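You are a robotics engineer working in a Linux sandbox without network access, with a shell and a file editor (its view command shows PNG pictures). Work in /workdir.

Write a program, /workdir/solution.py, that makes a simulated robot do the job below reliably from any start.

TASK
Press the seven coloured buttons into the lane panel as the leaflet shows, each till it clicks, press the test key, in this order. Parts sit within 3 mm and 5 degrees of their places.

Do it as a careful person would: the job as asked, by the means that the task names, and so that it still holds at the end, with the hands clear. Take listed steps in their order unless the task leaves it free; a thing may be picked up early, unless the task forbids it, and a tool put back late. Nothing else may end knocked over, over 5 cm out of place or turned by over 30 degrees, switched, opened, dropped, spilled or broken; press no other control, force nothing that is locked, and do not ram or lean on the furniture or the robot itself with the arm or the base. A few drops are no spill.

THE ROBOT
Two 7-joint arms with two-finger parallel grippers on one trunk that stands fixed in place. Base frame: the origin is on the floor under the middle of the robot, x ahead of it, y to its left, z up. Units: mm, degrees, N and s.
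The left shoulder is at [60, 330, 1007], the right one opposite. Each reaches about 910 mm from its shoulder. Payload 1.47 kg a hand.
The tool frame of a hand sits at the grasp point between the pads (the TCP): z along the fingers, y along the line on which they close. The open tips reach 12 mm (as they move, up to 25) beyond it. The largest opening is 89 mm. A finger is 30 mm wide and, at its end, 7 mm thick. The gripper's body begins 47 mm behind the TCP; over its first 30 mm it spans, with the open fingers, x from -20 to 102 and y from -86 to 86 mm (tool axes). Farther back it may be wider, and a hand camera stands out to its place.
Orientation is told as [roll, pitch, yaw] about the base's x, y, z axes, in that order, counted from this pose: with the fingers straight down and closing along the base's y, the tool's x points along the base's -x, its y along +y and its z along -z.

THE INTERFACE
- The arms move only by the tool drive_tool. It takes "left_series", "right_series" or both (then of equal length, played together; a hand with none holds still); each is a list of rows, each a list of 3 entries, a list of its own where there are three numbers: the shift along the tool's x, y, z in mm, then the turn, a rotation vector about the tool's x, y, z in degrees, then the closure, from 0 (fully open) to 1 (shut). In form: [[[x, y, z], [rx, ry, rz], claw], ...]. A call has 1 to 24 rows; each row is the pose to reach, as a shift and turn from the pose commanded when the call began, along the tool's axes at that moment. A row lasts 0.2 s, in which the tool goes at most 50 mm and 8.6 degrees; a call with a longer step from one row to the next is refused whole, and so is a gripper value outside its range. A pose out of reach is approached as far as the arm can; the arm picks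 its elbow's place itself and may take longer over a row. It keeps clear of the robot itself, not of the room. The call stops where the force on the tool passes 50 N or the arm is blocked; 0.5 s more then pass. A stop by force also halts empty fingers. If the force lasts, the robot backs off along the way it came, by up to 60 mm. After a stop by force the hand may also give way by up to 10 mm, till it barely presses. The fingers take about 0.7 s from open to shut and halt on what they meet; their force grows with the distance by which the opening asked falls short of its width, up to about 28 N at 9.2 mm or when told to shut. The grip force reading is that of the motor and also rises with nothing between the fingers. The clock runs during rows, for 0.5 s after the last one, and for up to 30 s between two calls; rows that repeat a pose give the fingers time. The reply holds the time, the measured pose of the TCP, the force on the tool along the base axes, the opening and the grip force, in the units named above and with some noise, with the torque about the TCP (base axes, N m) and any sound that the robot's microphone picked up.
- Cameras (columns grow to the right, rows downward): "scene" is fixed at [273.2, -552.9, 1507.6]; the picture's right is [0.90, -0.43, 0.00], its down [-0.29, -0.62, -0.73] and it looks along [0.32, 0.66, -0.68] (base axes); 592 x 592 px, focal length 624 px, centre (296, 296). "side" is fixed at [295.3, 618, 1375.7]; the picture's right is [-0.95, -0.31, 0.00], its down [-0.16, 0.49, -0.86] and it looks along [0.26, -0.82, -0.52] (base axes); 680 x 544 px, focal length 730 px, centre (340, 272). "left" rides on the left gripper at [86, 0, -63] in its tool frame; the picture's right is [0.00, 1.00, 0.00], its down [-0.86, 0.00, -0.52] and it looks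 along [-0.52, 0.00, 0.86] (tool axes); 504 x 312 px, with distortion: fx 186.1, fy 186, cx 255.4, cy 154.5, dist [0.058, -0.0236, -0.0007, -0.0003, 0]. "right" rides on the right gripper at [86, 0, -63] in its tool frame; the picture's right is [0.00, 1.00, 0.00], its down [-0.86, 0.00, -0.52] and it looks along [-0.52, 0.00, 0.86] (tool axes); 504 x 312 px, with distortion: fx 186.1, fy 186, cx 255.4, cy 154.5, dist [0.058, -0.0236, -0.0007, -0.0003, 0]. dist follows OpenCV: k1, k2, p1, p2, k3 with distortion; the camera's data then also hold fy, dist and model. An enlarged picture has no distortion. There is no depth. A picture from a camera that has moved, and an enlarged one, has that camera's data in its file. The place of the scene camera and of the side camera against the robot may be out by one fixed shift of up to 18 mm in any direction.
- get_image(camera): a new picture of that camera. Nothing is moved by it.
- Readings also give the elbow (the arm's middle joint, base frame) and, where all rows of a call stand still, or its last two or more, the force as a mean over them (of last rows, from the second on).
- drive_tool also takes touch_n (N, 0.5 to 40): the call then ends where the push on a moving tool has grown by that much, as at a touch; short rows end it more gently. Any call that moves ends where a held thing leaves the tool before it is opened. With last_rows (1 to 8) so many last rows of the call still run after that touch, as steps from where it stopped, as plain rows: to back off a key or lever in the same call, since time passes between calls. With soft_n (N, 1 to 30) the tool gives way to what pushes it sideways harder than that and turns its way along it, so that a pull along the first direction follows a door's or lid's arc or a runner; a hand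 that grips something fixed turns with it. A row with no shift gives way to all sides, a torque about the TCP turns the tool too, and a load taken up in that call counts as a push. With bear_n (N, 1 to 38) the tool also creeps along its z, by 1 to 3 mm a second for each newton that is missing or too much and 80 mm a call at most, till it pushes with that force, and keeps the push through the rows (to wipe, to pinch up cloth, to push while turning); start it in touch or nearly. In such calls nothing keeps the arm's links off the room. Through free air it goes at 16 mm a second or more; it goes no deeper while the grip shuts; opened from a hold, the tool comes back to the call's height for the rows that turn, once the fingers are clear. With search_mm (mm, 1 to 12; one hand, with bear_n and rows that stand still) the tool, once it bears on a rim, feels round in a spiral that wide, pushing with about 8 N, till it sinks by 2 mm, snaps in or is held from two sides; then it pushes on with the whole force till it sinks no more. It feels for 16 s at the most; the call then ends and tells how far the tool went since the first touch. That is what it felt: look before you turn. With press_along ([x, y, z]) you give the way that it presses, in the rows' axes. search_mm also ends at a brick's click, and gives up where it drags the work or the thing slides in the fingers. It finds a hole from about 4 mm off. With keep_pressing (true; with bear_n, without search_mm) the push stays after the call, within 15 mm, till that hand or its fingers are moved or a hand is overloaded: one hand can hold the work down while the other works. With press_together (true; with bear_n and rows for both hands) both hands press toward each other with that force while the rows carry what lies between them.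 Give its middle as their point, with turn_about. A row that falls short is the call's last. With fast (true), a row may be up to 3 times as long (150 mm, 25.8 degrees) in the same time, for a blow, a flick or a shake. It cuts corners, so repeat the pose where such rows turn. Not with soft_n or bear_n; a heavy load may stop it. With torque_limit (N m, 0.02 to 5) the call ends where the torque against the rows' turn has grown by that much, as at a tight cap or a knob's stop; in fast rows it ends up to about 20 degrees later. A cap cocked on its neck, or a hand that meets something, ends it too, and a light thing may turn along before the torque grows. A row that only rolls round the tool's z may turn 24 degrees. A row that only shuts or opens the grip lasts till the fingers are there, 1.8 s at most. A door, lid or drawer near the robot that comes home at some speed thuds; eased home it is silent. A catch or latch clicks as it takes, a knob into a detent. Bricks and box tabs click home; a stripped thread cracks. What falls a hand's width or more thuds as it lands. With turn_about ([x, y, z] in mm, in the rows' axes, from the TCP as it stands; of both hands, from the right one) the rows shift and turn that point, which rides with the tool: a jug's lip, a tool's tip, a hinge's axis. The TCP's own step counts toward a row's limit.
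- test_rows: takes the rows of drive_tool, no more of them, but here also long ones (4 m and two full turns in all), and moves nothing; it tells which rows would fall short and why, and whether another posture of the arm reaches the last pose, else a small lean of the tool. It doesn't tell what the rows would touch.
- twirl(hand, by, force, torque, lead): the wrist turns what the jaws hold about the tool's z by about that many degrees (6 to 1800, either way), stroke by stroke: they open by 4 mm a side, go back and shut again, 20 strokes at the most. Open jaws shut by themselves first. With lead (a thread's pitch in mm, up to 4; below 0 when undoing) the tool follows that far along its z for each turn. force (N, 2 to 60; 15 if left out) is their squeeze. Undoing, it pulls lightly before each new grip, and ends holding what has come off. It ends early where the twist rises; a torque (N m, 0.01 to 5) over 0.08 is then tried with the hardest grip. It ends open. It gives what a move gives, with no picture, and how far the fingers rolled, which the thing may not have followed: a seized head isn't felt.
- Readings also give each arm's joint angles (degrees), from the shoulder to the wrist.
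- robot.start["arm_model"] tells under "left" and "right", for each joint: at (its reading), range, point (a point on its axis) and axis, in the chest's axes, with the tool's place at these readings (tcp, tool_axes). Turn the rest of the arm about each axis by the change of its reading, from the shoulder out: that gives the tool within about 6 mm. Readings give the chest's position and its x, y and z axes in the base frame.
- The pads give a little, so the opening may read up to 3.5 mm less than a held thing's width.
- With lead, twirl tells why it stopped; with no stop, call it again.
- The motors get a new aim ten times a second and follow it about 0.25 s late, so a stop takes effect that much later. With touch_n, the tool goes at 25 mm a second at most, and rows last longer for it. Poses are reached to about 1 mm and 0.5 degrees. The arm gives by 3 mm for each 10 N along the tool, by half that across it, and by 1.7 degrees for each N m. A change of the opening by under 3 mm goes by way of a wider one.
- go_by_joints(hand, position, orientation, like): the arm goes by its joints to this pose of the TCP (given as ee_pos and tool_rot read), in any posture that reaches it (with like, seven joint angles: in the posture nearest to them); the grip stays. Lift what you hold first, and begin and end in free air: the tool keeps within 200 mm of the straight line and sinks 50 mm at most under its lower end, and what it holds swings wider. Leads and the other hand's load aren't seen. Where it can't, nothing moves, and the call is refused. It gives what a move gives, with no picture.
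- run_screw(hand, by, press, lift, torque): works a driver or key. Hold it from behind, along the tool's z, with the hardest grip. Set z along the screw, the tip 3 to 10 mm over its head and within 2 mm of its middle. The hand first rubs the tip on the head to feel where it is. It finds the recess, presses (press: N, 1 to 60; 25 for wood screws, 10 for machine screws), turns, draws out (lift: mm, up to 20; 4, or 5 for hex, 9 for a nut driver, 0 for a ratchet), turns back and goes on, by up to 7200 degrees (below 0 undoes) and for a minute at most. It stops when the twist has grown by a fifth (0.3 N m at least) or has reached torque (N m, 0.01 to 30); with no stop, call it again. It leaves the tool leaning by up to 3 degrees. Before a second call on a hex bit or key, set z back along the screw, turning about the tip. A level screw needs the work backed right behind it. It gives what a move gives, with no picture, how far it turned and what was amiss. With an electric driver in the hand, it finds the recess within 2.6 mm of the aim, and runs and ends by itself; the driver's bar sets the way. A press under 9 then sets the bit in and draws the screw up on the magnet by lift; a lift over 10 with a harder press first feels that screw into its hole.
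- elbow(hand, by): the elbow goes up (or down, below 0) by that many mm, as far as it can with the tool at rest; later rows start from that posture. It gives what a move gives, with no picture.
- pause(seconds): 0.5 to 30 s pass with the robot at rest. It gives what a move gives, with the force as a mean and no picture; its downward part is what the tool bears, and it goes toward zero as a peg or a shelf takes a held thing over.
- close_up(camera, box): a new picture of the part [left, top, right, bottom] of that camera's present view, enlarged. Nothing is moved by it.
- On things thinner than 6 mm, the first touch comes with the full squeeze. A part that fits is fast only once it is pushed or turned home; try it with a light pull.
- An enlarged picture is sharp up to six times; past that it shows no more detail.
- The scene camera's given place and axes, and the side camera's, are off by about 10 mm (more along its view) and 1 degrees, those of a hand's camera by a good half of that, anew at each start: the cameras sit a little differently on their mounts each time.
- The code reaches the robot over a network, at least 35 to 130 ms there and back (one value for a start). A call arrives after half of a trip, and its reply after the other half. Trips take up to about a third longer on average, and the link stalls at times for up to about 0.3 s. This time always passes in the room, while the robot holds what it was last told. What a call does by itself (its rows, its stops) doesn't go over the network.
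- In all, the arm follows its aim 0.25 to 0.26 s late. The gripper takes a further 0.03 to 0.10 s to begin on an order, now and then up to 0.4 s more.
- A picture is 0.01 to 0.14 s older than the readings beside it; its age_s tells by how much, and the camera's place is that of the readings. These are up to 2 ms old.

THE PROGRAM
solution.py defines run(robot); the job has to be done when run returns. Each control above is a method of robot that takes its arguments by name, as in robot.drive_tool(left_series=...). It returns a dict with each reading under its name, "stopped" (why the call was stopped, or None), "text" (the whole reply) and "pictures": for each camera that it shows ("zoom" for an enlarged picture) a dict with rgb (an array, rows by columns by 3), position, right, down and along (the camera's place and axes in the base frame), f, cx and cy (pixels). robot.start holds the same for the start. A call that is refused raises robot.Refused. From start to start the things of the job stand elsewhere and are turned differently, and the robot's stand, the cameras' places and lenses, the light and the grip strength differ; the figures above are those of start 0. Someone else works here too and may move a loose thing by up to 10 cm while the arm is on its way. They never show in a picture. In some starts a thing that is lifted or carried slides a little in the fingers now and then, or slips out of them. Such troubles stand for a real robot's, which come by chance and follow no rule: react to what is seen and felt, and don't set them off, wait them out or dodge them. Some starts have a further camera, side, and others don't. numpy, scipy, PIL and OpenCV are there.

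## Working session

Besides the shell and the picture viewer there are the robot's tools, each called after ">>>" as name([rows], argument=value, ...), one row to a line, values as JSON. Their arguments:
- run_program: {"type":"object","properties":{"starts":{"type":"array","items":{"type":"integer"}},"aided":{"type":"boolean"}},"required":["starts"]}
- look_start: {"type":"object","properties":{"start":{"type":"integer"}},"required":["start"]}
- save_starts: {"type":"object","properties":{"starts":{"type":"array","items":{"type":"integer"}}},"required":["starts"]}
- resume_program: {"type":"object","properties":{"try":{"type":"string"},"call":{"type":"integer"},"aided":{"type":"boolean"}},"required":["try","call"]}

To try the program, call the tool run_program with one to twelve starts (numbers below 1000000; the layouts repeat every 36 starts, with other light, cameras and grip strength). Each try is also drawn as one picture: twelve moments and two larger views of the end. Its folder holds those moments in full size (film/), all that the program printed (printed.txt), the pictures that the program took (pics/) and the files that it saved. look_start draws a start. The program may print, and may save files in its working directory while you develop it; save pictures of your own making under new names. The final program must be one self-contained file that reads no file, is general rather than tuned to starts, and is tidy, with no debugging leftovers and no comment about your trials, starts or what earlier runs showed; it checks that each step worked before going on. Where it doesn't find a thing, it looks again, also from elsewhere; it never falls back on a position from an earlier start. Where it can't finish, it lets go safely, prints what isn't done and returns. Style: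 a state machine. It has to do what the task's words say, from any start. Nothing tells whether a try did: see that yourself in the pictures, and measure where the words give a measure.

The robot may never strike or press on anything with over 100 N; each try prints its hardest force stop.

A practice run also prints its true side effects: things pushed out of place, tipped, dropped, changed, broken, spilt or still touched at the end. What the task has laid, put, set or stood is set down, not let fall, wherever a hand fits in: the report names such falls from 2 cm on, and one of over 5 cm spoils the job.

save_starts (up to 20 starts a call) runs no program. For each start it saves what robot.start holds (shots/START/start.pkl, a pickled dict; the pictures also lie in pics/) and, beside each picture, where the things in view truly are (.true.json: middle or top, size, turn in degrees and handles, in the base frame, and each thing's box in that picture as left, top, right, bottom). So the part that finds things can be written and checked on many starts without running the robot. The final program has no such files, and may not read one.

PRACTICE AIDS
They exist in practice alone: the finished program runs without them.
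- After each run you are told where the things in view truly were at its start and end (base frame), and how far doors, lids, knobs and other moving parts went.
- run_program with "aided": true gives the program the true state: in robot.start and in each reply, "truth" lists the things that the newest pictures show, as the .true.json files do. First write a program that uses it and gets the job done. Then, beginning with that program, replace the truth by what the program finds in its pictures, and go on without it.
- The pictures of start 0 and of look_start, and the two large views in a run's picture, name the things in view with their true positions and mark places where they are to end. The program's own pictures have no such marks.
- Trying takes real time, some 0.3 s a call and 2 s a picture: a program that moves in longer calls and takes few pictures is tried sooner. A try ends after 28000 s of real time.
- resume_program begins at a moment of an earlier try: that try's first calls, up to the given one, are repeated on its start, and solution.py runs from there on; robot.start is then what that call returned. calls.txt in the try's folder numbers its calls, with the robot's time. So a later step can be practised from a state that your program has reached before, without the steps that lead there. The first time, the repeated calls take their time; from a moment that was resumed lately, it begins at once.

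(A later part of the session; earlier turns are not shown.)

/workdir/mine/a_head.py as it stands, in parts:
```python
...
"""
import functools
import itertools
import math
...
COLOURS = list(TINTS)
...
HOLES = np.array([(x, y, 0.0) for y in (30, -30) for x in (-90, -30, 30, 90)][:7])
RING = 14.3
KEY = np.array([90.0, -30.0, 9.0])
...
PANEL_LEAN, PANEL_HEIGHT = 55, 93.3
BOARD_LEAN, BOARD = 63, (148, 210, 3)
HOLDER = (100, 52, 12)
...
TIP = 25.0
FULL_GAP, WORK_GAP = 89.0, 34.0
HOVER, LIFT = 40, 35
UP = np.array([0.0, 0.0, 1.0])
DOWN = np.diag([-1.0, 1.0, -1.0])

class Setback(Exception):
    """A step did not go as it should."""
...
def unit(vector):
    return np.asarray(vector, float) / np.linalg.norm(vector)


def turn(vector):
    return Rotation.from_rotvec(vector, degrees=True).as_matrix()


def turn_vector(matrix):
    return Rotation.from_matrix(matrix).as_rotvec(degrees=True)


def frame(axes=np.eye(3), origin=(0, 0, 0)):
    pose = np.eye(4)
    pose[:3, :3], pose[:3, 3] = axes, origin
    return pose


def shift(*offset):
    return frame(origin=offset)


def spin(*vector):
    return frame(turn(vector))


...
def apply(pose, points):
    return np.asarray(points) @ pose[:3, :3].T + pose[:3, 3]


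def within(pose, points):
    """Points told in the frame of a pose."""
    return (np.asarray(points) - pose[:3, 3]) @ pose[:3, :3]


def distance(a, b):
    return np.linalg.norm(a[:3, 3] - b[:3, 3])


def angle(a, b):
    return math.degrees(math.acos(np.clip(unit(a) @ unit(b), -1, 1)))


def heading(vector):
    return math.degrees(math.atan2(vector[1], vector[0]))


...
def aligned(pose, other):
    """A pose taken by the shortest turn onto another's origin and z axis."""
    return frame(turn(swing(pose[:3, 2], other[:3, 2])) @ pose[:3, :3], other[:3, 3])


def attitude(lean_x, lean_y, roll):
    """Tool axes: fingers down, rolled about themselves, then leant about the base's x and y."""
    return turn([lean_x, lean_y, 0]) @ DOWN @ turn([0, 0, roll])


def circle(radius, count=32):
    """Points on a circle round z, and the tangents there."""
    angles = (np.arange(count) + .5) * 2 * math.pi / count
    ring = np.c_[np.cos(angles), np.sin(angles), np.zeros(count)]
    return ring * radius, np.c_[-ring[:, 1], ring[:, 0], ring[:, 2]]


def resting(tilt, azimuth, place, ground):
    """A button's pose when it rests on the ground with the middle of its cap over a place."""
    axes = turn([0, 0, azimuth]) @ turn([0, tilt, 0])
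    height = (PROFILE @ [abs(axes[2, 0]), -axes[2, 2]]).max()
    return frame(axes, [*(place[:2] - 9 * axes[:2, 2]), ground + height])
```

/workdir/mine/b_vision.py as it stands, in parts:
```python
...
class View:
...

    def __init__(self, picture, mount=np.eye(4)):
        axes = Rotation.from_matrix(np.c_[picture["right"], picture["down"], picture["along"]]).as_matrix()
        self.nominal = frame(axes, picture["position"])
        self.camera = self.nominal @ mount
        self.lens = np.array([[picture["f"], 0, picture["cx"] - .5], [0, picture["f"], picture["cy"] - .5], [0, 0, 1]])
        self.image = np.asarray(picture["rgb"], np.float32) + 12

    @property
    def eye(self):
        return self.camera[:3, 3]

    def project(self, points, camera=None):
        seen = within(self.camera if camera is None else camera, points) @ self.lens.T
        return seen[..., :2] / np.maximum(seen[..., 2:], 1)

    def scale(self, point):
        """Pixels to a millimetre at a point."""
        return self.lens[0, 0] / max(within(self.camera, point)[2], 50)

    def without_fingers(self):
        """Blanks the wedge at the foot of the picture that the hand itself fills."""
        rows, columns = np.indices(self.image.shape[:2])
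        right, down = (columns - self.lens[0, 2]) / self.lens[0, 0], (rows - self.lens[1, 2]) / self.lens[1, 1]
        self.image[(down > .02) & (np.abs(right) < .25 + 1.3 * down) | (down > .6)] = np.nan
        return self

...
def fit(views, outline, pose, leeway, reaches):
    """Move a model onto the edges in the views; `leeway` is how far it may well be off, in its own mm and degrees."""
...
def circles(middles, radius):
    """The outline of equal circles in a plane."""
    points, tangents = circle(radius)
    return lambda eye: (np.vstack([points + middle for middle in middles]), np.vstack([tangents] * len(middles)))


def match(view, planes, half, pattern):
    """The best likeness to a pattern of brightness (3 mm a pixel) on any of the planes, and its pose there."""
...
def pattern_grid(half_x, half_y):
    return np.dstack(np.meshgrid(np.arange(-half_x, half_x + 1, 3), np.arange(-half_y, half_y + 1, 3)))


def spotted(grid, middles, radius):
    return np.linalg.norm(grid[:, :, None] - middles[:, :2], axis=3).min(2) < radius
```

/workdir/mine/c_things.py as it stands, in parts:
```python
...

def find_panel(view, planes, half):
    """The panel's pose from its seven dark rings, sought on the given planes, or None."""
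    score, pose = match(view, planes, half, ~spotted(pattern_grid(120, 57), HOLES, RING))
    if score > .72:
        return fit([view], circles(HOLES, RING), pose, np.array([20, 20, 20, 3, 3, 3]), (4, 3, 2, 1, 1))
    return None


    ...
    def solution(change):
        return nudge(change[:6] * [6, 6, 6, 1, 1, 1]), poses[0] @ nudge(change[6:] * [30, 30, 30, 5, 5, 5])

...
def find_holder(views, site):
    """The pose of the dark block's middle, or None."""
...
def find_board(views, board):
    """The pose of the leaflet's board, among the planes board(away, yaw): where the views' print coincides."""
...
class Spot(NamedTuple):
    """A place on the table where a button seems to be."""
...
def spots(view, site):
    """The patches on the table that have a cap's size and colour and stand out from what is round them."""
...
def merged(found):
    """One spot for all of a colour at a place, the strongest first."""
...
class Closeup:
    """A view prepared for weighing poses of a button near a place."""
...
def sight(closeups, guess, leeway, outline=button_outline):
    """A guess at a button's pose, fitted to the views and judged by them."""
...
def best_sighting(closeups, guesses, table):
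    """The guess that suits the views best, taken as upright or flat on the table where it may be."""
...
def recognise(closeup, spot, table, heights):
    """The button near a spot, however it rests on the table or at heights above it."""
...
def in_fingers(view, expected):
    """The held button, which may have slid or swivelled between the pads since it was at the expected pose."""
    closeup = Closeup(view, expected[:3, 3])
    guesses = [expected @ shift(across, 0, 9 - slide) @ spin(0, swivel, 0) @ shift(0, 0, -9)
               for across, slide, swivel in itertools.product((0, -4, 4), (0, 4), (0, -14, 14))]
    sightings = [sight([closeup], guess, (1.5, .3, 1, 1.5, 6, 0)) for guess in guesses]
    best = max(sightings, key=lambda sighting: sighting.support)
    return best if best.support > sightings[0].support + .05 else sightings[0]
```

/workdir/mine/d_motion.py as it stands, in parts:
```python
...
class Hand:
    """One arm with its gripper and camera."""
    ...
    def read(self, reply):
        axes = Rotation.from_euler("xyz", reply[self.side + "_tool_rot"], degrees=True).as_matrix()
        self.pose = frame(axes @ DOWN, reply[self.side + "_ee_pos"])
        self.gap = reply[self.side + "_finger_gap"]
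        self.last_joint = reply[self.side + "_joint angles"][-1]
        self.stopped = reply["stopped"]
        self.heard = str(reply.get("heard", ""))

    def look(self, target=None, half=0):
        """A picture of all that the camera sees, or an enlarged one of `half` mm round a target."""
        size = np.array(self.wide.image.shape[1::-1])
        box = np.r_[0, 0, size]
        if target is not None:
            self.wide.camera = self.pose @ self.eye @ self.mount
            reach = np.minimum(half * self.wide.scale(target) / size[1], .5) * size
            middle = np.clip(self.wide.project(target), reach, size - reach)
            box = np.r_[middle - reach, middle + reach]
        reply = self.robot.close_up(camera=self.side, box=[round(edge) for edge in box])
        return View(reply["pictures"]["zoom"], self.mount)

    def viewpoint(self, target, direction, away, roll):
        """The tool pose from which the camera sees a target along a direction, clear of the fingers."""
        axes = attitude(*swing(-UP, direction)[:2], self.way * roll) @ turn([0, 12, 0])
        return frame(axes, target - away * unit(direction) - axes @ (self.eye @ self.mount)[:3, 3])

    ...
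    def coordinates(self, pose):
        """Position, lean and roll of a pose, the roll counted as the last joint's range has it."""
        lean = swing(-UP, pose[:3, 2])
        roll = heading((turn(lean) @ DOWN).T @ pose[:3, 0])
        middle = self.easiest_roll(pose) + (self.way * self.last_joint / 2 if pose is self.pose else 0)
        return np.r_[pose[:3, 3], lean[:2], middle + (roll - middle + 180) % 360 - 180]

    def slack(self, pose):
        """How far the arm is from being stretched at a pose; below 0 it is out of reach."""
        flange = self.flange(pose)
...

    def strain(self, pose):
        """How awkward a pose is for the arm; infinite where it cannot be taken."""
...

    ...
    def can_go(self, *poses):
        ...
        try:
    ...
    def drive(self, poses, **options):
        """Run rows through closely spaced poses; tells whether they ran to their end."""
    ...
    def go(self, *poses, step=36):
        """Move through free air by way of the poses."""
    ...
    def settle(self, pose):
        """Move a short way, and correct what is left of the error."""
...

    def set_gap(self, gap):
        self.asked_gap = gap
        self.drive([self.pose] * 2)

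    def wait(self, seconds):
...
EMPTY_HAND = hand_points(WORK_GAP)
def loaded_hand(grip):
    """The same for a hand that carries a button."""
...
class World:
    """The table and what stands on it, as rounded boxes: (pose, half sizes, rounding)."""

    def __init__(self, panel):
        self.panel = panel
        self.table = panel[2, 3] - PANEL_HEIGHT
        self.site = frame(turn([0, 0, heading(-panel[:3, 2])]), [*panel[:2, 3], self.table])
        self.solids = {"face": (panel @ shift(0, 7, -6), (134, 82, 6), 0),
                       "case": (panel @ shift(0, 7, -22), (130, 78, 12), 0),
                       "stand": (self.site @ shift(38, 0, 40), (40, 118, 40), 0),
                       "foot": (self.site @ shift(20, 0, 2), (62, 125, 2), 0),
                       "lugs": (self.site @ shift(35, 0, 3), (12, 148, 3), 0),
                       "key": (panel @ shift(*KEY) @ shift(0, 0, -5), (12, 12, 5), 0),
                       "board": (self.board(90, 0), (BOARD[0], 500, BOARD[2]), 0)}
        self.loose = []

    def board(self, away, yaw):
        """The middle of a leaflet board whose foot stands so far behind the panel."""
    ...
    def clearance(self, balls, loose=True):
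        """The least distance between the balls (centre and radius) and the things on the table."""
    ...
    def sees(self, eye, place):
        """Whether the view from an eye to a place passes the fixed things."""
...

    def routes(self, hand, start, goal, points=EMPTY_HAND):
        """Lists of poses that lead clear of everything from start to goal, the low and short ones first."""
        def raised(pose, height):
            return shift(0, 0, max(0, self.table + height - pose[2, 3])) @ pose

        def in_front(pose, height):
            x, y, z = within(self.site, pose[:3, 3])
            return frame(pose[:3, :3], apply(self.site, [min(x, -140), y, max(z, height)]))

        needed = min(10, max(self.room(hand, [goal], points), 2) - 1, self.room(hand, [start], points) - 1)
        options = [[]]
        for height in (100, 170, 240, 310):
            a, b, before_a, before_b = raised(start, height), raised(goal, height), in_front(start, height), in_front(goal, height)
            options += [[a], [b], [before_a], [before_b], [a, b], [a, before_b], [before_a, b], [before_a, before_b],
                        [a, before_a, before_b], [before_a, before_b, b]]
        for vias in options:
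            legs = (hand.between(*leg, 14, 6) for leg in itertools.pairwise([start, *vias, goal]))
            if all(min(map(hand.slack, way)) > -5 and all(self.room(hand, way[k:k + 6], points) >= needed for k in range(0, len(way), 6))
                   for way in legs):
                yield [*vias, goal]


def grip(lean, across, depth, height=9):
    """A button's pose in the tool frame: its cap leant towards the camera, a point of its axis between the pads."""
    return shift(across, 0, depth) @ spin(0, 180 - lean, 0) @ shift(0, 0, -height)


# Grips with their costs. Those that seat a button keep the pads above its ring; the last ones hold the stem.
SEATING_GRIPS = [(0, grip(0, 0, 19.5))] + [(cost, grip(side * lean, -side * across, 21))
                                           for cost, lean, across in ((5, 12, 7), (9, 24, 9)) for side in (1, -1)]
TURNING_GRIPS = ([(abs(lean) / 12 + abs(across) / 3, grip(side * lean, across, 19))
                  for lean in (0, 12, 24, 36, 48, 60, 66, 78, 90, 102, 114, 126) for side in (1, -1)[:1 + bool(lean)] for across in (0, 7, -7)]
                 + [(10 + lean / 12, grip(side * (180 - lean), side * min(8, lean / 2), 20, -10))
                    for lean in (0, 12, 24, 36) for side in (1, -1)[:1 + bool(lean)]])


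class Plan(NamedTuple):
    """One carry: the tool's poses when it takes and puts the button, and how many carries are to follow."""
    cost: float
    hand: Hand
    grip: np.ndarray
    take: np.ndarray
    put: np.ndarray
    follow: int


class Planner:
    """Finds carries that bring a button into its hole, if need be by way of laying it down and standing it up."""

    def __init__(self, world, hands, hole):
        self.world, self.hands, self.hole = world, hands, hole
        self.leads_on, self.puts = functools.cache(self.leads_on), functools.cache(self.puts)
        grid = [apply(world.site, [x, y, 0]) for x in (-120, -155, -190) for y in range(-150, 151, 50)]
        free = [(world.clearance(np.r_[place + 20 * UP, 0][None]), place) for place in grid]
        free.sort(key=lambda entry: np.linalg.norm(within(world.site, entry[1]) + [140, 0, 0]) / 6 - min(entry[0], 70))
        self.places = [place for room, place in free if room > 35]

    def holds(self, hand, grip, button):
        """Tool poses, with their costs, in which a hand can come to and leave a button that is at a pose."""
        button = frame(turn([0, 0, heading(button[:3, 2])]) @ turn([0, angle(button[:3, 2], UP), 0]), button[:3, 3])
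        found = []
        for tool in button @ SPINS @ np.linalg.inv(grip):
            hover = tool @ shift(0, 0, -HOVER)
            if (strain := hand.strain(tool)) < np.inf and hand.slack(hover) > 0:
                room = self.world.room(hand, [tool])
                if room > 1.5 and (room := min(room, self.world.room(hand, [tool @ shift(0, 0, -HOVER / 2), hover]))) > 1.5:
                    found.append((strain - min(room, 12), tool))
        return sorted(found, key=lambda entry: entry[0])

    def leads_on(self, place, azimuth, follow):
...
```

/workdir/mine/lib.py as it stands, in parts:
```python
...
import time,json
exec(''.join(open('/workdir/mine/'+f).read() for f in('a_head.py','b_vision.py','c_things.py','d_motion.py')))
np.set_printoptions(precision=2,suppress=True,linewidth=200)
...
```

View /workdir/mine/m.png

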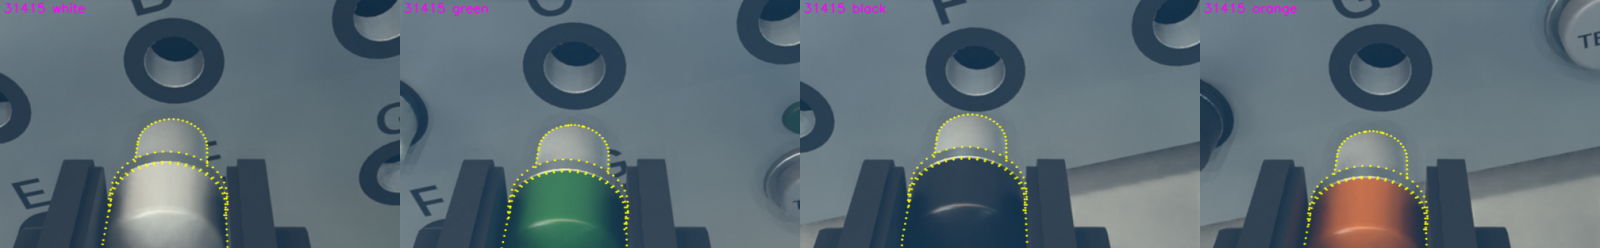

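```bash
cd /workdir/mine && python - <<'E'
s=open('c_things.py').read()
s=s.replace('''def find_panel(view, planes, half):
    """The panel's pose from its seven dark rings, sought on the given planes, or None."""
    score, pose = match(view, planes, half, ~spotted(pattern_grid(120, 57), HOLES, RING))
    if score > .72:
        return fit([view], circles(HOLES, RING), pose, np.array([20, 20, 20, 3, 3, 3]), (4, 3, 2, 1, 1))
    return None
''','''def find_panel(view, planes, half):
    """How well the panel's seven dark rings show on the best of the given planes, and the panel's pose."""
    score, pose = match(view, planes, half, ~spotted(pattern_grid(120, 57), HOLES, RING))
    return score, fit([view], circles(HOLES, RING), pose, np.array([20, 20, 20, 3, 3, 3]), (4, 3, 2, 1, 1))
''')
s=s.replace("(1.5, .3, 1, 1.5, 6, 0)","(1, 1, .7, 1, 5, 0)")
open('c_things.py','w').write(s)

s=open('d_motion.py').read()
s=s.replace('''        self.gap = reply[self.side + "_finger_gap"]
''','''        self.gap, self.force = reply[self.side + "_finger_gap"], np.array(reply[self.side + "_force"])
''')
s=s.replace('''    def look(self, target=None''','''    @property
    def holding(self):
        return self.asked_gap == 0 and 11 < self.gap < 28

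    def look(self, target=None''')
s=s.replace('''    def set_gap(self, gap):''','''    def ease(self):
        """Give way to what the tool is pushing on."""
        self.drive([shift(*GIVE * self.force) @ self.pose])

    def set_gap(self, gap):''')
s=s.replace('''                       "board": (self.board(90, 0), (BOARD[0], 500, BOARD[2]), 0)}
''','''                       "left": (self.site @ shift(0, 540, 60), (300, 300, 60), 0),
                       "right": (self.site @ shift(0, -800, 60), (300, 300, 60), 0),
                       "board": (self.board(90, 0), (BOARD[0], 500, BOARD[2]), 0),
                       "holder": (self.site @ shift(0, -130, 30), (300, 370, 30), 0)}
''')
s=s.replace('''"""The table and what stands on it, as rounded boxes: (pose, half sizes, rounding)."""''','''"""The table and what stands on it, as rounded boxes (pose, half sizes, rounding); generous ones for what is not yet seen."""''')
a=s.index('def grip(lean')
s=s[:a]+'''def grip(lean, across, depth, height=9):
    """A button's pose in the tool frame: its cap leant towards the camera, a point of its axis between the pads."""
    return shift(across, 0, depth) @ spin(0, 180 - lean, 0) @ shift(0, 0, -height)


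# Grips with their costs. Those that seat a button keep the pads above its ring; the last ones hold the stem.
SEATING_GRIPS = [(0, grip(0, 0, 19.5))] + [(cost, grip(side * lean, -side * across, 21))
                                           for cost, lean, across in ((5, 12, 7), (9, 24, 9)) for side in (1, -1)]
TURNING_GRIPS = ([(abs(lean) / 12 + abs(across) / 3, grip(side * lean, across, 19))
                  for lean in (0, 12, 24, 36, 48, 60, 66, 78, 90, 102, 114, 126) for side in (1, -1)[:1 + bool(lean)] for across in (0, 7, -7)]
                 + [(10 + lean / 12, grip(side * (180 - lean), side * min(8, lean / 2), 20, -10))
                    for lean in (0, 12, 24, 36) for side in (1, -1)[:1 + bool(lean)]])
FINGERTIPS = grip(0, 0, TIP, 0)
SPINS = np.array([spin(0, 0, degrees) for degrees in range(0, 360, 15)])


class Plan(NamedTuple):
    """One carry: the tool's poses when it takes and puts the button, and how many carries are to follow."""
    cost: float
    hand: Hand
    grip: np.ndarray
    take: np.ndarray
    put: np.ndarray
    follow: int


class Planner:
    """Finds carries that bring a button into its hole, if need be by way of laying it down and standing it up."""

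    def __init__(self, world, hands, hole):
        self.world, self.hands, self.hole = world, hands, hole
        self.leads_on, self.known_puts = functools.cache(self.leads_on), {}
        grid = [apply(world.site, [x, y, 0]) for x in (-120, -155, -190) for y in range(-150, 151, 50)]
        free = [(world.clearance(np.r_[place + 20 * UP, 0][None]), place) for place in grid]
        free.sort(key=lambda entry: np.linalg.norm(within(world.site, entry[1]) + [140, 0, 0]) / 6 - min(entry[0], 70))
        self.places = [place for room, place in free if room > 35]

    def leads_on(self, place, azimuth, follow):
        button = resting(90 * (follow - 1), azimuth, self.places[place], self.world.table)
        return any(True for _ in self.carries(button, follow - 1))

    def puts(self, hand, grip, follow):
        """Tool poses, with their costs, that put a button in its hole, stand it up or lay it down."""
        if not follow:
            return self.world.holds(hand, grip, hand.panel @ shift(*self.hole))
        stances = [(0, 0)] if follow == 1 else itertools.product((90, 105, 120), range(0, 360, 45))
        found = []
        for (tilt, azimuth), place in itertools.product(stances, range(len(self.places))[:12 // follow ** 2]):
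            holds = self.world.holds(hand, grip, resting(tilt, azimuth, self.places[place], self.world.table))
            if holds and self.leads_on(place, azimuth, follow):
                found += [(cost + place / 2 + tilt / 10, tool) for cost, tool in holds[:4]]
                if len(found) >= 6:
                    break
        return sorted(found, key=lambda entry: entry[0])

    def carries(self, button, follow):
        for hand, (cost, grip) in itertools.product(self.hands, TURNING_GRIPS if follow else SEATING_GRIPS):
            for take_cost, take in self.world.holds(hand, grip, button)[:6]:
                if (key := (hand, id(grip), follow)) not in self.known_puts:
                    self.known_puts[key] = self.puts(hand, grip, follow)
                for put_cost, put in self.known_puts[key][:6]:
                    rolling = abs(hand.coordinates(take)[5] - hand.coordinates(put)[5])
                    yield Plan(cost + take_cost + put_cost + rolling / 60, hand, grip, take, put, follow)
'''
s=s.replace('''    def routes(self, hand, start''','''    def holds(self, hand, grip, button):
        """Tool poses, with their costs, in which a hand can come to and leave a button that is at a pose."""
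        button = frame(turn([0, 0, heading(button[:3, 2])]) @ turn([0, angle(button[:3, 2], UP), 0]), button[:3, 3])
        found = []
        for tool in button @ SPINS @ np.linalg.inv(grip):
            if (strain := hand.strain(tool)) < np.inf and hand.slack(backed(tool)) > 0:
                room = self.room(hand, [tool])
                if room > 1.5 and (room := min(room, self.room(hand, [backed(tool, HOVER / 2), backed(tool)]))) > 1.5:
                    found.append((strain - min(room, 12), tool))
        return sorted(found, key=lambda entry: entry[0])

    def routes(self, hand, start''')
open('d_motion.py','w').write(s)

s=open('a_head.py').read()
s=s.replace("HOVER, LIFT = 40, 35\n","HOVER, LIFT = 40, 35\nGIVE = .25\n")
s=s.replace('''def circle(radius''','''def backed(tool, way=HOVER):
    return tool @ shift(0, 0, -way)


def circle(radius''')
s=s.replace("import functools\n","import contextlib\nimport functools\n")
open('a_head.py','w').write(s)
E
cat > e_job.py <<'E'


# ---------------------------------------------------------------- the job

class Job:
    """The state machine: each state is a method that returns the next one, or raises a Setback."""

    def __init__(self, robot):
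        self.robot = robot
        self.hands = [Hand(robot, side) for side in ("left", "right")]
        self.hand = self.hands[0]
        self.world = self.board = None
        self.seated, self.tested = 0, False
        self.tries = self.surveys = 0
        self.spots, self.tried = [], []
        self.closeups = self.button = self.planner = self.plan = self.grip = None
        self.at_hole = False

    def run(self):
        state = self.find_panel
        while state:
            try:
                state = state()
            except (Setback, self.robot.Refused) as setback:
                print(f"{state.__name__}: {setback}")
                self.tries += 1
                state = self.recover if self.tries < PATIENCE else self.finish

    @property
    def colour(self):
        return COLOURS[self.seated]

    @property
    def hole(self):
        return self.hand.panel @ shift(*HOLES[self.seated])

    # ------------------------------------------------------------ moves

    def route(self, hand, goal, points=EMPTY_HAND):
        routes = itertools.islice(self.world.routes(hand, hand.pose, goal, points), 4)
        return next((route for route in routes if hand.can_go(*route)), None)

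    def travel(self, goal, points=EMPTY_HAND):
        """Move the working hand to a pose, round all that is in the way; tells whether there was a way."""
        route = self.route(self.hand, goal, points)
        if route:
            self.hand.go(*route)
        return bool(route)

    def park(self, hand):
        if distance(hand.pose, hand.home) > 20:
            hand.go(*self.route(hand, hand.home) or [shift(0, 0, hand.home[2, 3] - hand.pose[2, 3]) @ hand.pose, hand.home])

    def use(self, hand):
        for other in self.hands:
            if other is not hand:
                self.park(other)
        self.hand = hand

    def by_preference(self):
        return sorted((hand for hand in self.hands if hand.panel is not None), key=lambda hand: hand is not self.hand)

    def view_from(self, target, directions, away, rolls, unobstructed=True):
        """Bring a camera to where it sees a target, along one of the directions: the earlier, the better."""
        options = []
        for hand, (rank, direction), roll in itertools.product(self.by_preference(), enumerate(directions), rolls):
            pose = hand.viewpoint(target, direction, away, roll)
            cost = hand.strain(pose) + rank / 4 + 12 * (hand is not self.hand)
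            if cost < np.inf and self.world.room(hand, [pose]) > 15 and (not unobstructed or self.world.sees(target - direction, target)):
                options.append((cost, hand, pose))
        for _, hand, pose in sorted(options, key=lambda option: option[0])[:8]:
            self.use(hand)
            if self.travel(pose):
                return True
        return False

    def withdraw(self):
        """Back away from whatever the hand is close to."""
        hand = self.hand
        if self.world.room(hand, [hand.pose]) < 30:
            ways = backed(hand.pose), shift(0, 0, HOVER) @ hand.pose
            hand.go(max(ways, key=lambda pose: min(self.world.room(hand, [pose]), hand.slack(pose), 5)), step=15)

    def release(self):
        self.hand.ease()
        self.hand.set_gap(WORK_GAP)
        self.hand.go(backed(self.hand.pose), step=12)

    def press(self, point, beyond, force):
        """Press on a point of the panel with the shut fingertips; what was heard, and how far short of it they stayed."""
        for hand in self.by_preference():
            for _, tool in self.world.holds(hand, FINGERTIPS, hand.panel @ shift(*point))[:4]:
                self.use(hand)
                if self.travel(backed(tool)):
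                    hand.set_gap(0)
                    hand.settle(backed(tool, 22))
                    hand.feel(backed(tool, -beyond), force, 1.5)
                    result = hand.heard, -within(tool, hand.pose[:3, 3])[2]
                    hand.go(backed(tool), step=15)
                    hand.set_gap(WORK_GAP)
                    return result
        raise Setback("the panel is out of reach")

    # ------------------------------------------------------------ getting to know the place

    def find_panel(self):
        facing = turn([0, -PANEL_LEAN, 0]) @ turn([0, 0, -90])
        for lean_x, lean_y in ((0, -15), (0, -32), (22, -20), (-22, -20), (0, 0)):
            views = []
            for hand in self.hands:
                pose = frame(attitude(lean_x, lean_y, hand.coordinates(hand.pose)[5]), hand.pose[:3, 3])
                if hand.can_go(pose):
                    hand.go(pose)
                views.append(hand.look().without_fingers())
            for yaw in (0, 15, -15, 30, -30):
                planes = [frame(turn([0, 0, yaw]) @ facing) @ shift(0, 0, -away) for away in range(180, 641, 12)]
                score, panel = max((find_panel(view, [shift(*view.eye) @ plane for plane in planes], (450, 350)) for view in views),
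                                   key=lambda found: found[0])
                if score > .8:
                    self.world = World(panel)
                    return self.calibrate
        raise Setback("the panel is not in sight")

    def panel_views(self, hand):
        """Views of the panel from directions as unlike as the arm allows, and where each shows it."""
        def unlikeness(option):
            return min((angle(option[0], done[0]) + abs(option[1] - done[1]) / 5 for done in taken), default=-option[0][2])

        options = [(sightline(pitch, azimuth), roll) for pitch, azimuth in ((20, 0), (58, 0), (35, 40), (35, -40), (55, 35), (55, -35), (40, 0))
                   for roll in (45, 90, 135, 180, 225)]
        taken, views, poses = [], [], []
        while options and len(views) < 4:
            options.sort(key=unlikeness)
            option = options.pop()
            panel = self.world.panel
            pose = hand.viewpoint(panel[:3, 3], option[0], 240, option[1])
            if hand.strain(pose) < 7 and self.world.room(hand, [pose]) > 25 and self.travel(pose):
                view = hand.look(panel[:3, 3], 150)
                score, seen = find_panel(view, [panel @ shift(0, 0, height) for height in range(-48, 49, 8)], (220, 140))
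                if score > .68:
                    taken, views, poses = [*taken, option], [*views, view], [*poses, seen]
                    self.world = self.world if any(other.panel is not None for other in self.hands) or len(views) > 1 else World(seen)
        spread = max((angle(a[0], b[0]) for a, b in itertools.combinations(taken, 2)), default=0)
        return (views, poses) if len(views) >= 3 and spread > 25 else None

    def calibrate(self):
        for hand in sorted(self.hands, key=lambda hand: hand.slack(shift(0, 0, 150) @ frame(DOWN, self.world.panel[:3, 3])), reverse=True):
            if hand.panel is None:
                self.use(hand)
                if seen := self.panel_views(hand):
                    hand.mount, hand.panel = calibrate(*seen)
                    self.world = World(hand.panel)
        if not self.by_preference():
            raise Setback("the panel cannot be measured")
        return self.survey

    def survey(self):
        """Look over the table for the leaflet's board, the holder and the buttons; each time from another side."""
        world, views = self.world, []
        pitch, azimuth = ((0, 0), (25, 0), (25, 90), (25, -90))[self.surveys % 4]
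        self.surveys += 1
        for x, y in STATIONS:
            directions = [sightline(pitch, azimuth), sightline(15, 0), sightline(30, 0)]
            if self.view_from(apply(world.site, [x, y, 0]), directions, 335, (90, 270, 135), unobstructed=False):
                views.append(self.hand.look().without_fingers())
        if len(views) < 3:
            raise Setback("the table cannot be looked over")
        if self.board is None:
            self.board = find_board(views, world.board)
            world.solids["board"] = self.board, BOARD, 0
        if (holder := find_holder(views, world.site)) is not None:
            world.solids["holder"] = holder, HOLDER, 0
        elif world.solids["holder"][1] != HOLDER:
            raise Setback("the holder is not in sight")
        self.spots = merged(spot for view in views for spot in spots(view, world.site) if world.sees(view.eye, spot.place))
        self.tried = []
        return self.locate

    # ------------------------------------------------------------ one button

    def locate(self):
        """Look closely at the likeliest spots until the wanted button is recognised."""
        def promise(spot):
            spare = spot is not next(other for other in self.spots if other.colour == spot.colour) or spot.colour not in COLOURS[self.seated:]
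            return spot.strength * (1 if spot.colour == self.colour else .4 * spare)

        world = self.world
        self.tries += 1
        for spot in sorted(self.spots, key=promise, reverse=True)[:3]:
            if promise(spot) < .12:
                break
            world.loose = [other.place for other in self.spots if other.strength > .3]
            directions = [sightline(pitch, azimuth + 45 * self.surveys) for pitch in (35, 20) for azimuth in range(-90, 270, 45)]
            if not self.view_from(spot.place, directions, 175, range(45, 316, 45)):
                continue
            closeup = Closeup(self.hand.look(spot.place, 45), spot.place)
            on_holder = (np.abs(within(world.solids["holder"][0], spot.place)) < np.add(HOLDER, 15)).all()
            button = recognise(closeup, spot, world.table, (0, 6, 2 * HOLDER[2]) if on_holder else (0,))
            self.spots = [other for other in self.spots if np.linalg.norm(other.place - spot.place) > 18]
            if button.support > SURE and button.colour == self.colour:
                world.loose = [other.place for other in self.spots if other.strength > .3]
                self.closeups, self.button = [closeup], button.pose
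                return self.choose
            if button.support > SURE:
                self.spots = merged([*self.spots, Spot(1.5, spot.place, button.colour or spot.colour)])
        raise Setback(f"the {self.colour} button is not in sight")

    def lifted(self, hand, take):
        return max(shift(0, 0, LIFT) @ take, backed(take), key=lambda pose: min(self.world.room(hand, [pose]), hand.slack(pose), 2))

    def before(self, plan):
        return shift(*HOVER * (UP if plan.follow else plan.hand.panel[:3, 2])) @ plan.put

    def workable(self, plan):
        hand, lifted = plan.hand, self.lifted(plan.hand, plan.take)
        there = next(self.world.routes(hand, hand.pose, backed(plan.take)), None)
        on = there and next(self.world.routes(hand, lifted, self.before(plan), loaded_hand(plan.grip)), None)
        return on and hand.can_go(*there, plan.take, lifted, *on, plan.put)

    def choose(self):
        """Choose the hand, the grip and where to put the button."""
        self.planner = Planner(self.world, self.by_preference(), HOLES[self.seated])
        for follow in range(3):
            plans = sorted(self.planner.carries(self.button, follow), key=lambda plan: plan.cost + 7 * (plan.hand is not self.hand))
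            self.plan = next(filter(self.workable, plans[:6] + plans[6::max(1, len(plans) // 12)]), None)
            if self.plan and self.plan.hand is not self.hand:
                self.use(self.plan.hand)
                self.spots = merged([*self.spots, Spot(2, apply(self.button, 6 * UP), self.colour)])
                return self.locate
            if self.plan:
                return self.approach
        raise Setback(f"there is no way to take the {self.colour} button")

    def approach(self):
        """Hover before the button and see that it is still as it was."""
        hand, plan = self.hand, self.plan
        if not self.travel(backed(plan.take)):
            raise Setback(f"there is no way to the {self.colour} button")
        place = self.button[:3, 3]
        closeup = Closeup(hand.look(place, 35), place)
        button = best_sighting([self.closeups[0], closeup], [self.button], self.world.table)
        if button.support < SURE:
            raise Setback(f"the {self.colour} button is no longer where it was")
        changed = distance(button.pose, self.button) > 4 or angle(button.pose[:3, 2], self.button[:3, 2]) > 6
        self.button = button.pose
        self.tries += changed
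        return self.choose if changed else self.grasp

    def grasp(self):
        hand, plan = self.hand, self.plan
        take = aligned(plan.take @ plan.grip, self.button) @ np.linalg.inv(plan.grip)
        hand.settle(backed(take, 30))
        if hand.feel(take, 5, 3):
            raise Setback(f"the fingers met something at the {self.colour} button")
        hand.settle(take)
        self.grip = np.linalg.inv(hand.pose) @ aligned(hand.pose @ plan.grip, self.button)
        self.grip[1, 3] = 0
        hand.set_gap(0)
        if not hand.holding:
            raise Setback(f"the fingers missed the {self.colour} button")
        hand.go(self.lifted(hand, hand.pose), step=12)
        return self.carry

    def carry(self):
        """Bring the button before its place, and see how it sits in the fingers."""
        hand, plan = self.hand, self.plan
        self.at_hole = not plan.follow
        if not self.travel(self.before(plan), loaded_hand(self.grip)):
            raise Setback(f"there is no way on with the {self.colour} button")
        if not hand.holding:
            raise Setback(f"the {self.colour} button slipped out")
        return self.set_down if plan.follow else self.insert

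    def set_down(self):
        hand, plan = self.hand, self.plan
        button = in_fingers(hand.look(apply(hand.pose, self.grip[:3, 3]), 35), hand.pose @ self.grip)
        grip = np.linalg.inv(hand.pose) @ button.pose
        target = plan.put @ plan.grip
        put = min(aligned(plan.put @ grip, target) @ np.linalg.inv(grip), plan.put, key=lambda pose: self.world.room(hand, [pose]) < 1)
        hand.settle(shift(0, 0, 8) @ put)
        if not hand.feel(shift(0, 0, -7) @ put, 2.5, .8):
            raise Setback(f"the {self.colour} button did not meet the table")
        self.spots = merged([*self.spots, Spot(2, apply(hand.pose @ grip, 6 * UP), self.colour)])
        self.release()
        return self.locate

    def insert(self):
        """Feel the stem into the hole, then push till it clicks."""
        hand = self.hand
        view = hand.look((apply(hand.pose, self.grip[:3, 3]) + self.hole[:3, 3]) / 2, 48)
        self.grip = np.linalg.inv(hand.pose) @ in_fingers(view, hand.pose @ self.grip).pose
        hole = fit([view], circles([np.zeros(3)], RING), self.hole, np.array([2, 2, 0, 0, 0, 0]), (3, 1.5, .7))
        seat = aligned(hand.pose @ self.grip, hole)
        if self.world.room(hand, [seat @ shift(0, 0, 8) @ np.linalg.inv(self.grip)]) < 0:
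            raise Setback(f"the {self.colour} button has slid too far in the fingers")

        def tool(offset, height):
            return seat @ shift(*offset[:2], height) @ np.linalg.inv(self.grip)

        def height():
            return within(hole, apply(hand.pose, self.grip[:3, 3]))[2]

        for offset in (np.zeros(3), *circle(2, 6)[0][[0, 3, 5, 2, 1, 4]]):
            hand.settle(tool(offset, 23))
            hand.feel(tool(offset, 10), 5, 1)
            if not hand.holding:
                raise Setback(f"the {self.colour} button slipped out")
            if height() < 13:
                hand.feel(tool(offset, -6), 16, 1.5)
                clicked = "snap" in hand.heard and height() < 3
                self.release()
                return self.advance if clicked else self.check_hole
            hand.go(shift(*6 * hole[:3, 2]) @ hand.pose)
        raise Setback(f"the {self.colour} button does not go into its hole")

    def check_hole(self):
        """After a push without a click, or a loss on the way: if the button is in its hole, press it home."""
        self.at_hole = False
        directions = [sightline(pitch, azimuth) for pitch, azimuth in ((25, 0), (35, 30), (35, -30), (40, 0))]
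        if not self.view_from(self.hole[:3, 3], directions, 175, range(45, 316, 45), unobstructed=False):
            raise Setback("the hole cannot be looked at")
        closeup = Closeup(self.hand.look(self.hole[:3, 3], 40), self.hole[:3, 3])
        sightings = [sight([closeup], self.hole @ shift(0, 0, height), (.7, .7, 2, 3, 3, 0), head_outline) for height in range(0, 17, 4)]
        if max(sighting.support for sighting in sightings) < SURE:
            return self.survey
        heard, short = self.press(HOLES[self.seated] + 18.5 * UP, 6, 16)
        if "snap" not in heard and short > 1.5:
            self.at_hole = True
            raise Setback(f"the {self.colour} button does not go home")
        return self.advance

    def advance(self):
        self.world.solids[self.colour] = self.hole @ shift(0, 0, 5), (0, 0, 2), 12
        self.seated += 1
        self.tries, self.at_hole = 0, False
        return self.locate if self.seated < len(COLOURS) else self.test

    def test(self):
        self.tested = "click" in self.press(KEY, 6, 7)[0]
        if not self.tested:
            raise Setback("the test key did not click")
        return self.finish

    # ------------------------------------------------------------ when things go wrong, and the end

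    def put_aside(self):
        """Set the held button on a free place of the table, upright if that can be done."""
        hand = self.hand
        self.at_hole = False
        for follow in (1, 2):
            for cost, put in self.planner.puts(hand, self.grip, follow)[:4]:
                self.plan = Plan(cost, hand, self.grip, hand.pose, put, follow)
                if self.travel(self.before(self.plan), loaded_hand(self.grip)):
                    return self.set_down
        for place in self.planner.places:
            axes = attitude(0, 0, hand.coordinates(hand.pose)[5])
            way = axes @ self.grip[:3, 2]
            origin = resting(angle(way, UP), heading(way), place, self.world.table)[:3, 3] - axes @ self.grip[:3, 3]
            self.plan = Plan(0, hand, self.grip, hand.pose, frame(axes, origin), 2)
            if self.travel(self.before(self.plan), loaded_hand(self.grip)):
                return self.set_down
        raise Setback(f"there is no place for the {self.colour} button")

    def recover(self):
        hand = self.hand
        hand.wait(1)
        if not self.by_preference():
            return self.find_panel
        if not hand.holding:
            hand.set_gap(WORK_GAP)
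        self.withdraw()
        if hand.holding:
            return self.put_aside
        if self.seated == len(COLOURS):
            return self.test
        return self.check_hole if self.at_hole else self.survey

    def finish(self):
        """Let go, take the hands away and tell what is left."""
        with contextlib.suppress(Setback, self.robot.Refused):
            if self.hand.holding:
                self.put_aside()()
        for hand in self.hands if self.world else ():
            with contextlib.suppress(Setback, self.robot.Refused):
                self.park(hand)
        left = [f"the {colour} button" for colour in COLOURS[self.seated:]] + ["the test key"] * (not self.tested)
        print("Not done: " + ", ".join(left) if left else "All seven buttons clicked home and the test key is pressed.")


def run(robot):
    Job(robot).run()
E
python - <<'E'
s=open('/workdir/mine/a_head.py').read()
s=s.replace("GIVE = .25\n","GIVE = .25\nSURE = .45\nPATIENCE = 16\nSTATIONS = ((-110, 100), (-90, -30), (-20, -160), (-20, -290), (-20, -400))\n")
s=s.replace('''def backed(tool''','''def sightline(pitch, azimuth):
    """A direction so far from straight down, towards an azimuth."""
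    return turn([0, 0, azimuth]) @ turn([0, -pitch, 0]) @ -UP


def backed(tool''')
open('/workdir/mine/a_head.py','w').write(s)
s=open('/workdir/mine/e_job.py').read()
s=s.replace("self.world.sees(target - direction, target)","self.world.sees(target - away * direction, target)")
open('/workdir/mine/e_job.py','w').write(s)
E
cat > z_dev.py <<'E'


# ======== dev wrapper
import time,pickle,traceback,builtins
np.set_printoptions(precision=1,suppress=True,linewidth=200)
LOG=open('log.txt','w'); TR={}; NOW=[0]; DATA=[]; NC=[0]; JOB=[None]
def log(*a): builtins.print(*a,file=LOG,flush=True)
def print(*a): log('!!',*a); builtins.print(*a)
class Spy:
    def __init__(s,r): s.r=r; s.start=r.start; s.Refused=r.Refused; s.upd(r.start)
    def upd(s,r):
        NOW[0]=r.get('t',NOW[0])
        for t in r.get('truth',[]):
            TR[t['name']]=t
    def __getattr__(s,n):
        def f(**k):
            r=getattr(s.r,n)(**k); NC[0]+=1; s.upd(r)
            if r.get('stopped') or r.get('heard'): log('     call',NC[0],n,'stopped',r.get('stopped'),'heard',r.get('heard'),'F',r.get(JOB[0].hand.side+'_force'))
            if n=='test_rows' and 'fall short' in r['text']: log('     test',r['text'][:150])
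            if n=='close_up':
                h=[h for h in JOB[0].hands if h.side==k['camera']][0]
                DATA.append(dict(tag=STATE[0],call=NC[0],side=h.side,pic=r['pictures']['zoom'],pose=h.pose.copy(),mount=h.mount.copy(),panel=h.panel,truth=dict(TR),seated=JOB[0].seated,grip=JOB[0].grip))
            return r
        return f
STATE=['']
def tcol(j): return TR.get(COLOURS[min(j.seated,6)]+' lane button')
def wrap_state(n):
    f=getattr(Job,n)
    def g(j):
        STATE[0]=n; t=time.process_time(); log(f'[{NC[0]} {NOW[0]:.0f}s] {n} {COLOURS[min(j.seated,6)]} {j.hand.side} tries {j.tries}')
        r=f(j)
        if n=='find_panel': log('   panel',j.world.panel[:3,3])
        if n=='calibrate':
            for h in j.hands:
                if h.panel is not None: log('  ',h.side,'key',apply(h.panel,[90,-30,4]),TR.get('test key',{}).get('centre'),'tilt',round(angle(h.panel[:3,2],UP),2),round(heading(-h.panel[:3,2]),2),'mount',h.mount[:3,3],turn_vector(h.mount[:3,:3]))
        if n=='survey':
            W=j.world; log('   board',within(W.site,j.board[:3,3]),round(heading(j.board[:3,1])-90),'true',within(W.site,TR['leaflet']['centre']) if 'leaflet' in TR else None,TR.get('leaflet',{}).get('yaw'),'holder',W.solids['holder'][0][:3,3],round(heading(W.solids['holder'][0][:3,0])),TR.get('button holder',{}).get('centre'))
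            log('   spots',[(s.colour,round(float(s.strength),2),s.place[:2].round().astype(int).tolist()) for s in j.spots[:14]])
        if n in('locate','approach') and tcol(j): log('   err',j.button[:3,3]-tcol(j)['centre'],'tilt',tcol(j)['tilt'])
        if n=='choose' and j.plan: p=j.plan; log('   plan',p.hand.side,'follow',p.follow,'cost',round(p.cost),'take',p.hand.coordinates(p.take),'put',p.hand.coordinates(p.put),'grip',p.grip[:3,3])
        if n=='grasp': log('   gap',j.hand.gap,'grip',j.grip[:3,3])
        if time.process_time()-t>8: log('   cpu',round(time.process_time()-t))
        return r
    g.__name__=n; setattr(Job,n,g)
for n in 'find_panel calibrate survey locate choose approach grasp carry set_down insert check_hole advance test put_aside recover finish'.split(): wrap_state(n)
def wrap_fn(n,show):
    f=globals()[n]
    def g(*a,**k):
        r=f(*a,**k); log('    ',n,*show(r,*a)); return r
    globals()[n]=g
wrap_fn('best_sighting',lambda r,*a:(r.colour,round(float(r.support),2),r.pose[:3,3],'tilt',round(angle(r.pose[:3,2],UP)),round(heading(r.pose[:3,2]))))
def _sf(r,v,e):
    h=JOB[0].hand; t=tcol(JOB[0])
    return (round(float(r.support),2),within(h.pose,r.pose[:3,3]),'exp',within(h.pose,e[:3,3]),'true',within(h.pose,t['centre']) if t else None,'swivel',round(angle(r.pose[:3,2],e[:3,2]),1))
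wrap_fn('in_fingers',_sf)
_fp=find_panel
def find_panel(v,p,h):
    r=_fp(v,p,h); log('     find_panel',round(r[0],2),r[1][:3,3],'dir',unit(r[1][:3,3]-v.eye)*100); return r
_feel=Hand.feel
def feel(h,pose,force,step):
    e0=h.pose.copy(); r=_feel(h,pose,force,step); j=JOB[0]
    log('     feel',force,r,'rest',within(pose,h.pose[:3,3]),'F',h.force@h.pose[:3,:3],h.heard,('hole',within(j.hole,apply(h.pose,j.grip[:3,3]))) if STATE[0]=='insert' else ''); return r
Hand.feel=feel
_route=Job.route
def route(j,h,goal,points=EMPTY_HAND):
    r=_route(j,h,goal,points)
    if r is None: log('     no route',h.side,h.coordinates(h.pose),h.coordinates(goal),'rooms',round(j.world.room(h,[h.pose],points),1),round(j.world.room(h,[goal],points),1))
    return r
Job.route=route
def run(robot):
    t=time.time()
    try:
        JOB[0]=Job(Spy(robot)); JOB[0].run()
    except Exception: log(traceback.format_exc()); raise
    finally:
        pickle.dump(DATA,open('data.pkl','wb')); log('END',NOW[0],'calls',NC[0],'real',round(time.time()-t),'cpu',round(time.process_time()))
E
cat > build.sh <<'E'
cd /workdir/mine
cat a_head.py b_vision.py c_things.py d_motion.py e_job.py > ../solution.py
[ "$1" = final ] || cat z_dev.py >> ../solution.py
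python -m py_compile ../solution.py && wc -l ../solution.py
E
sh build.sh
```

```text
1278 ../solution.py
```

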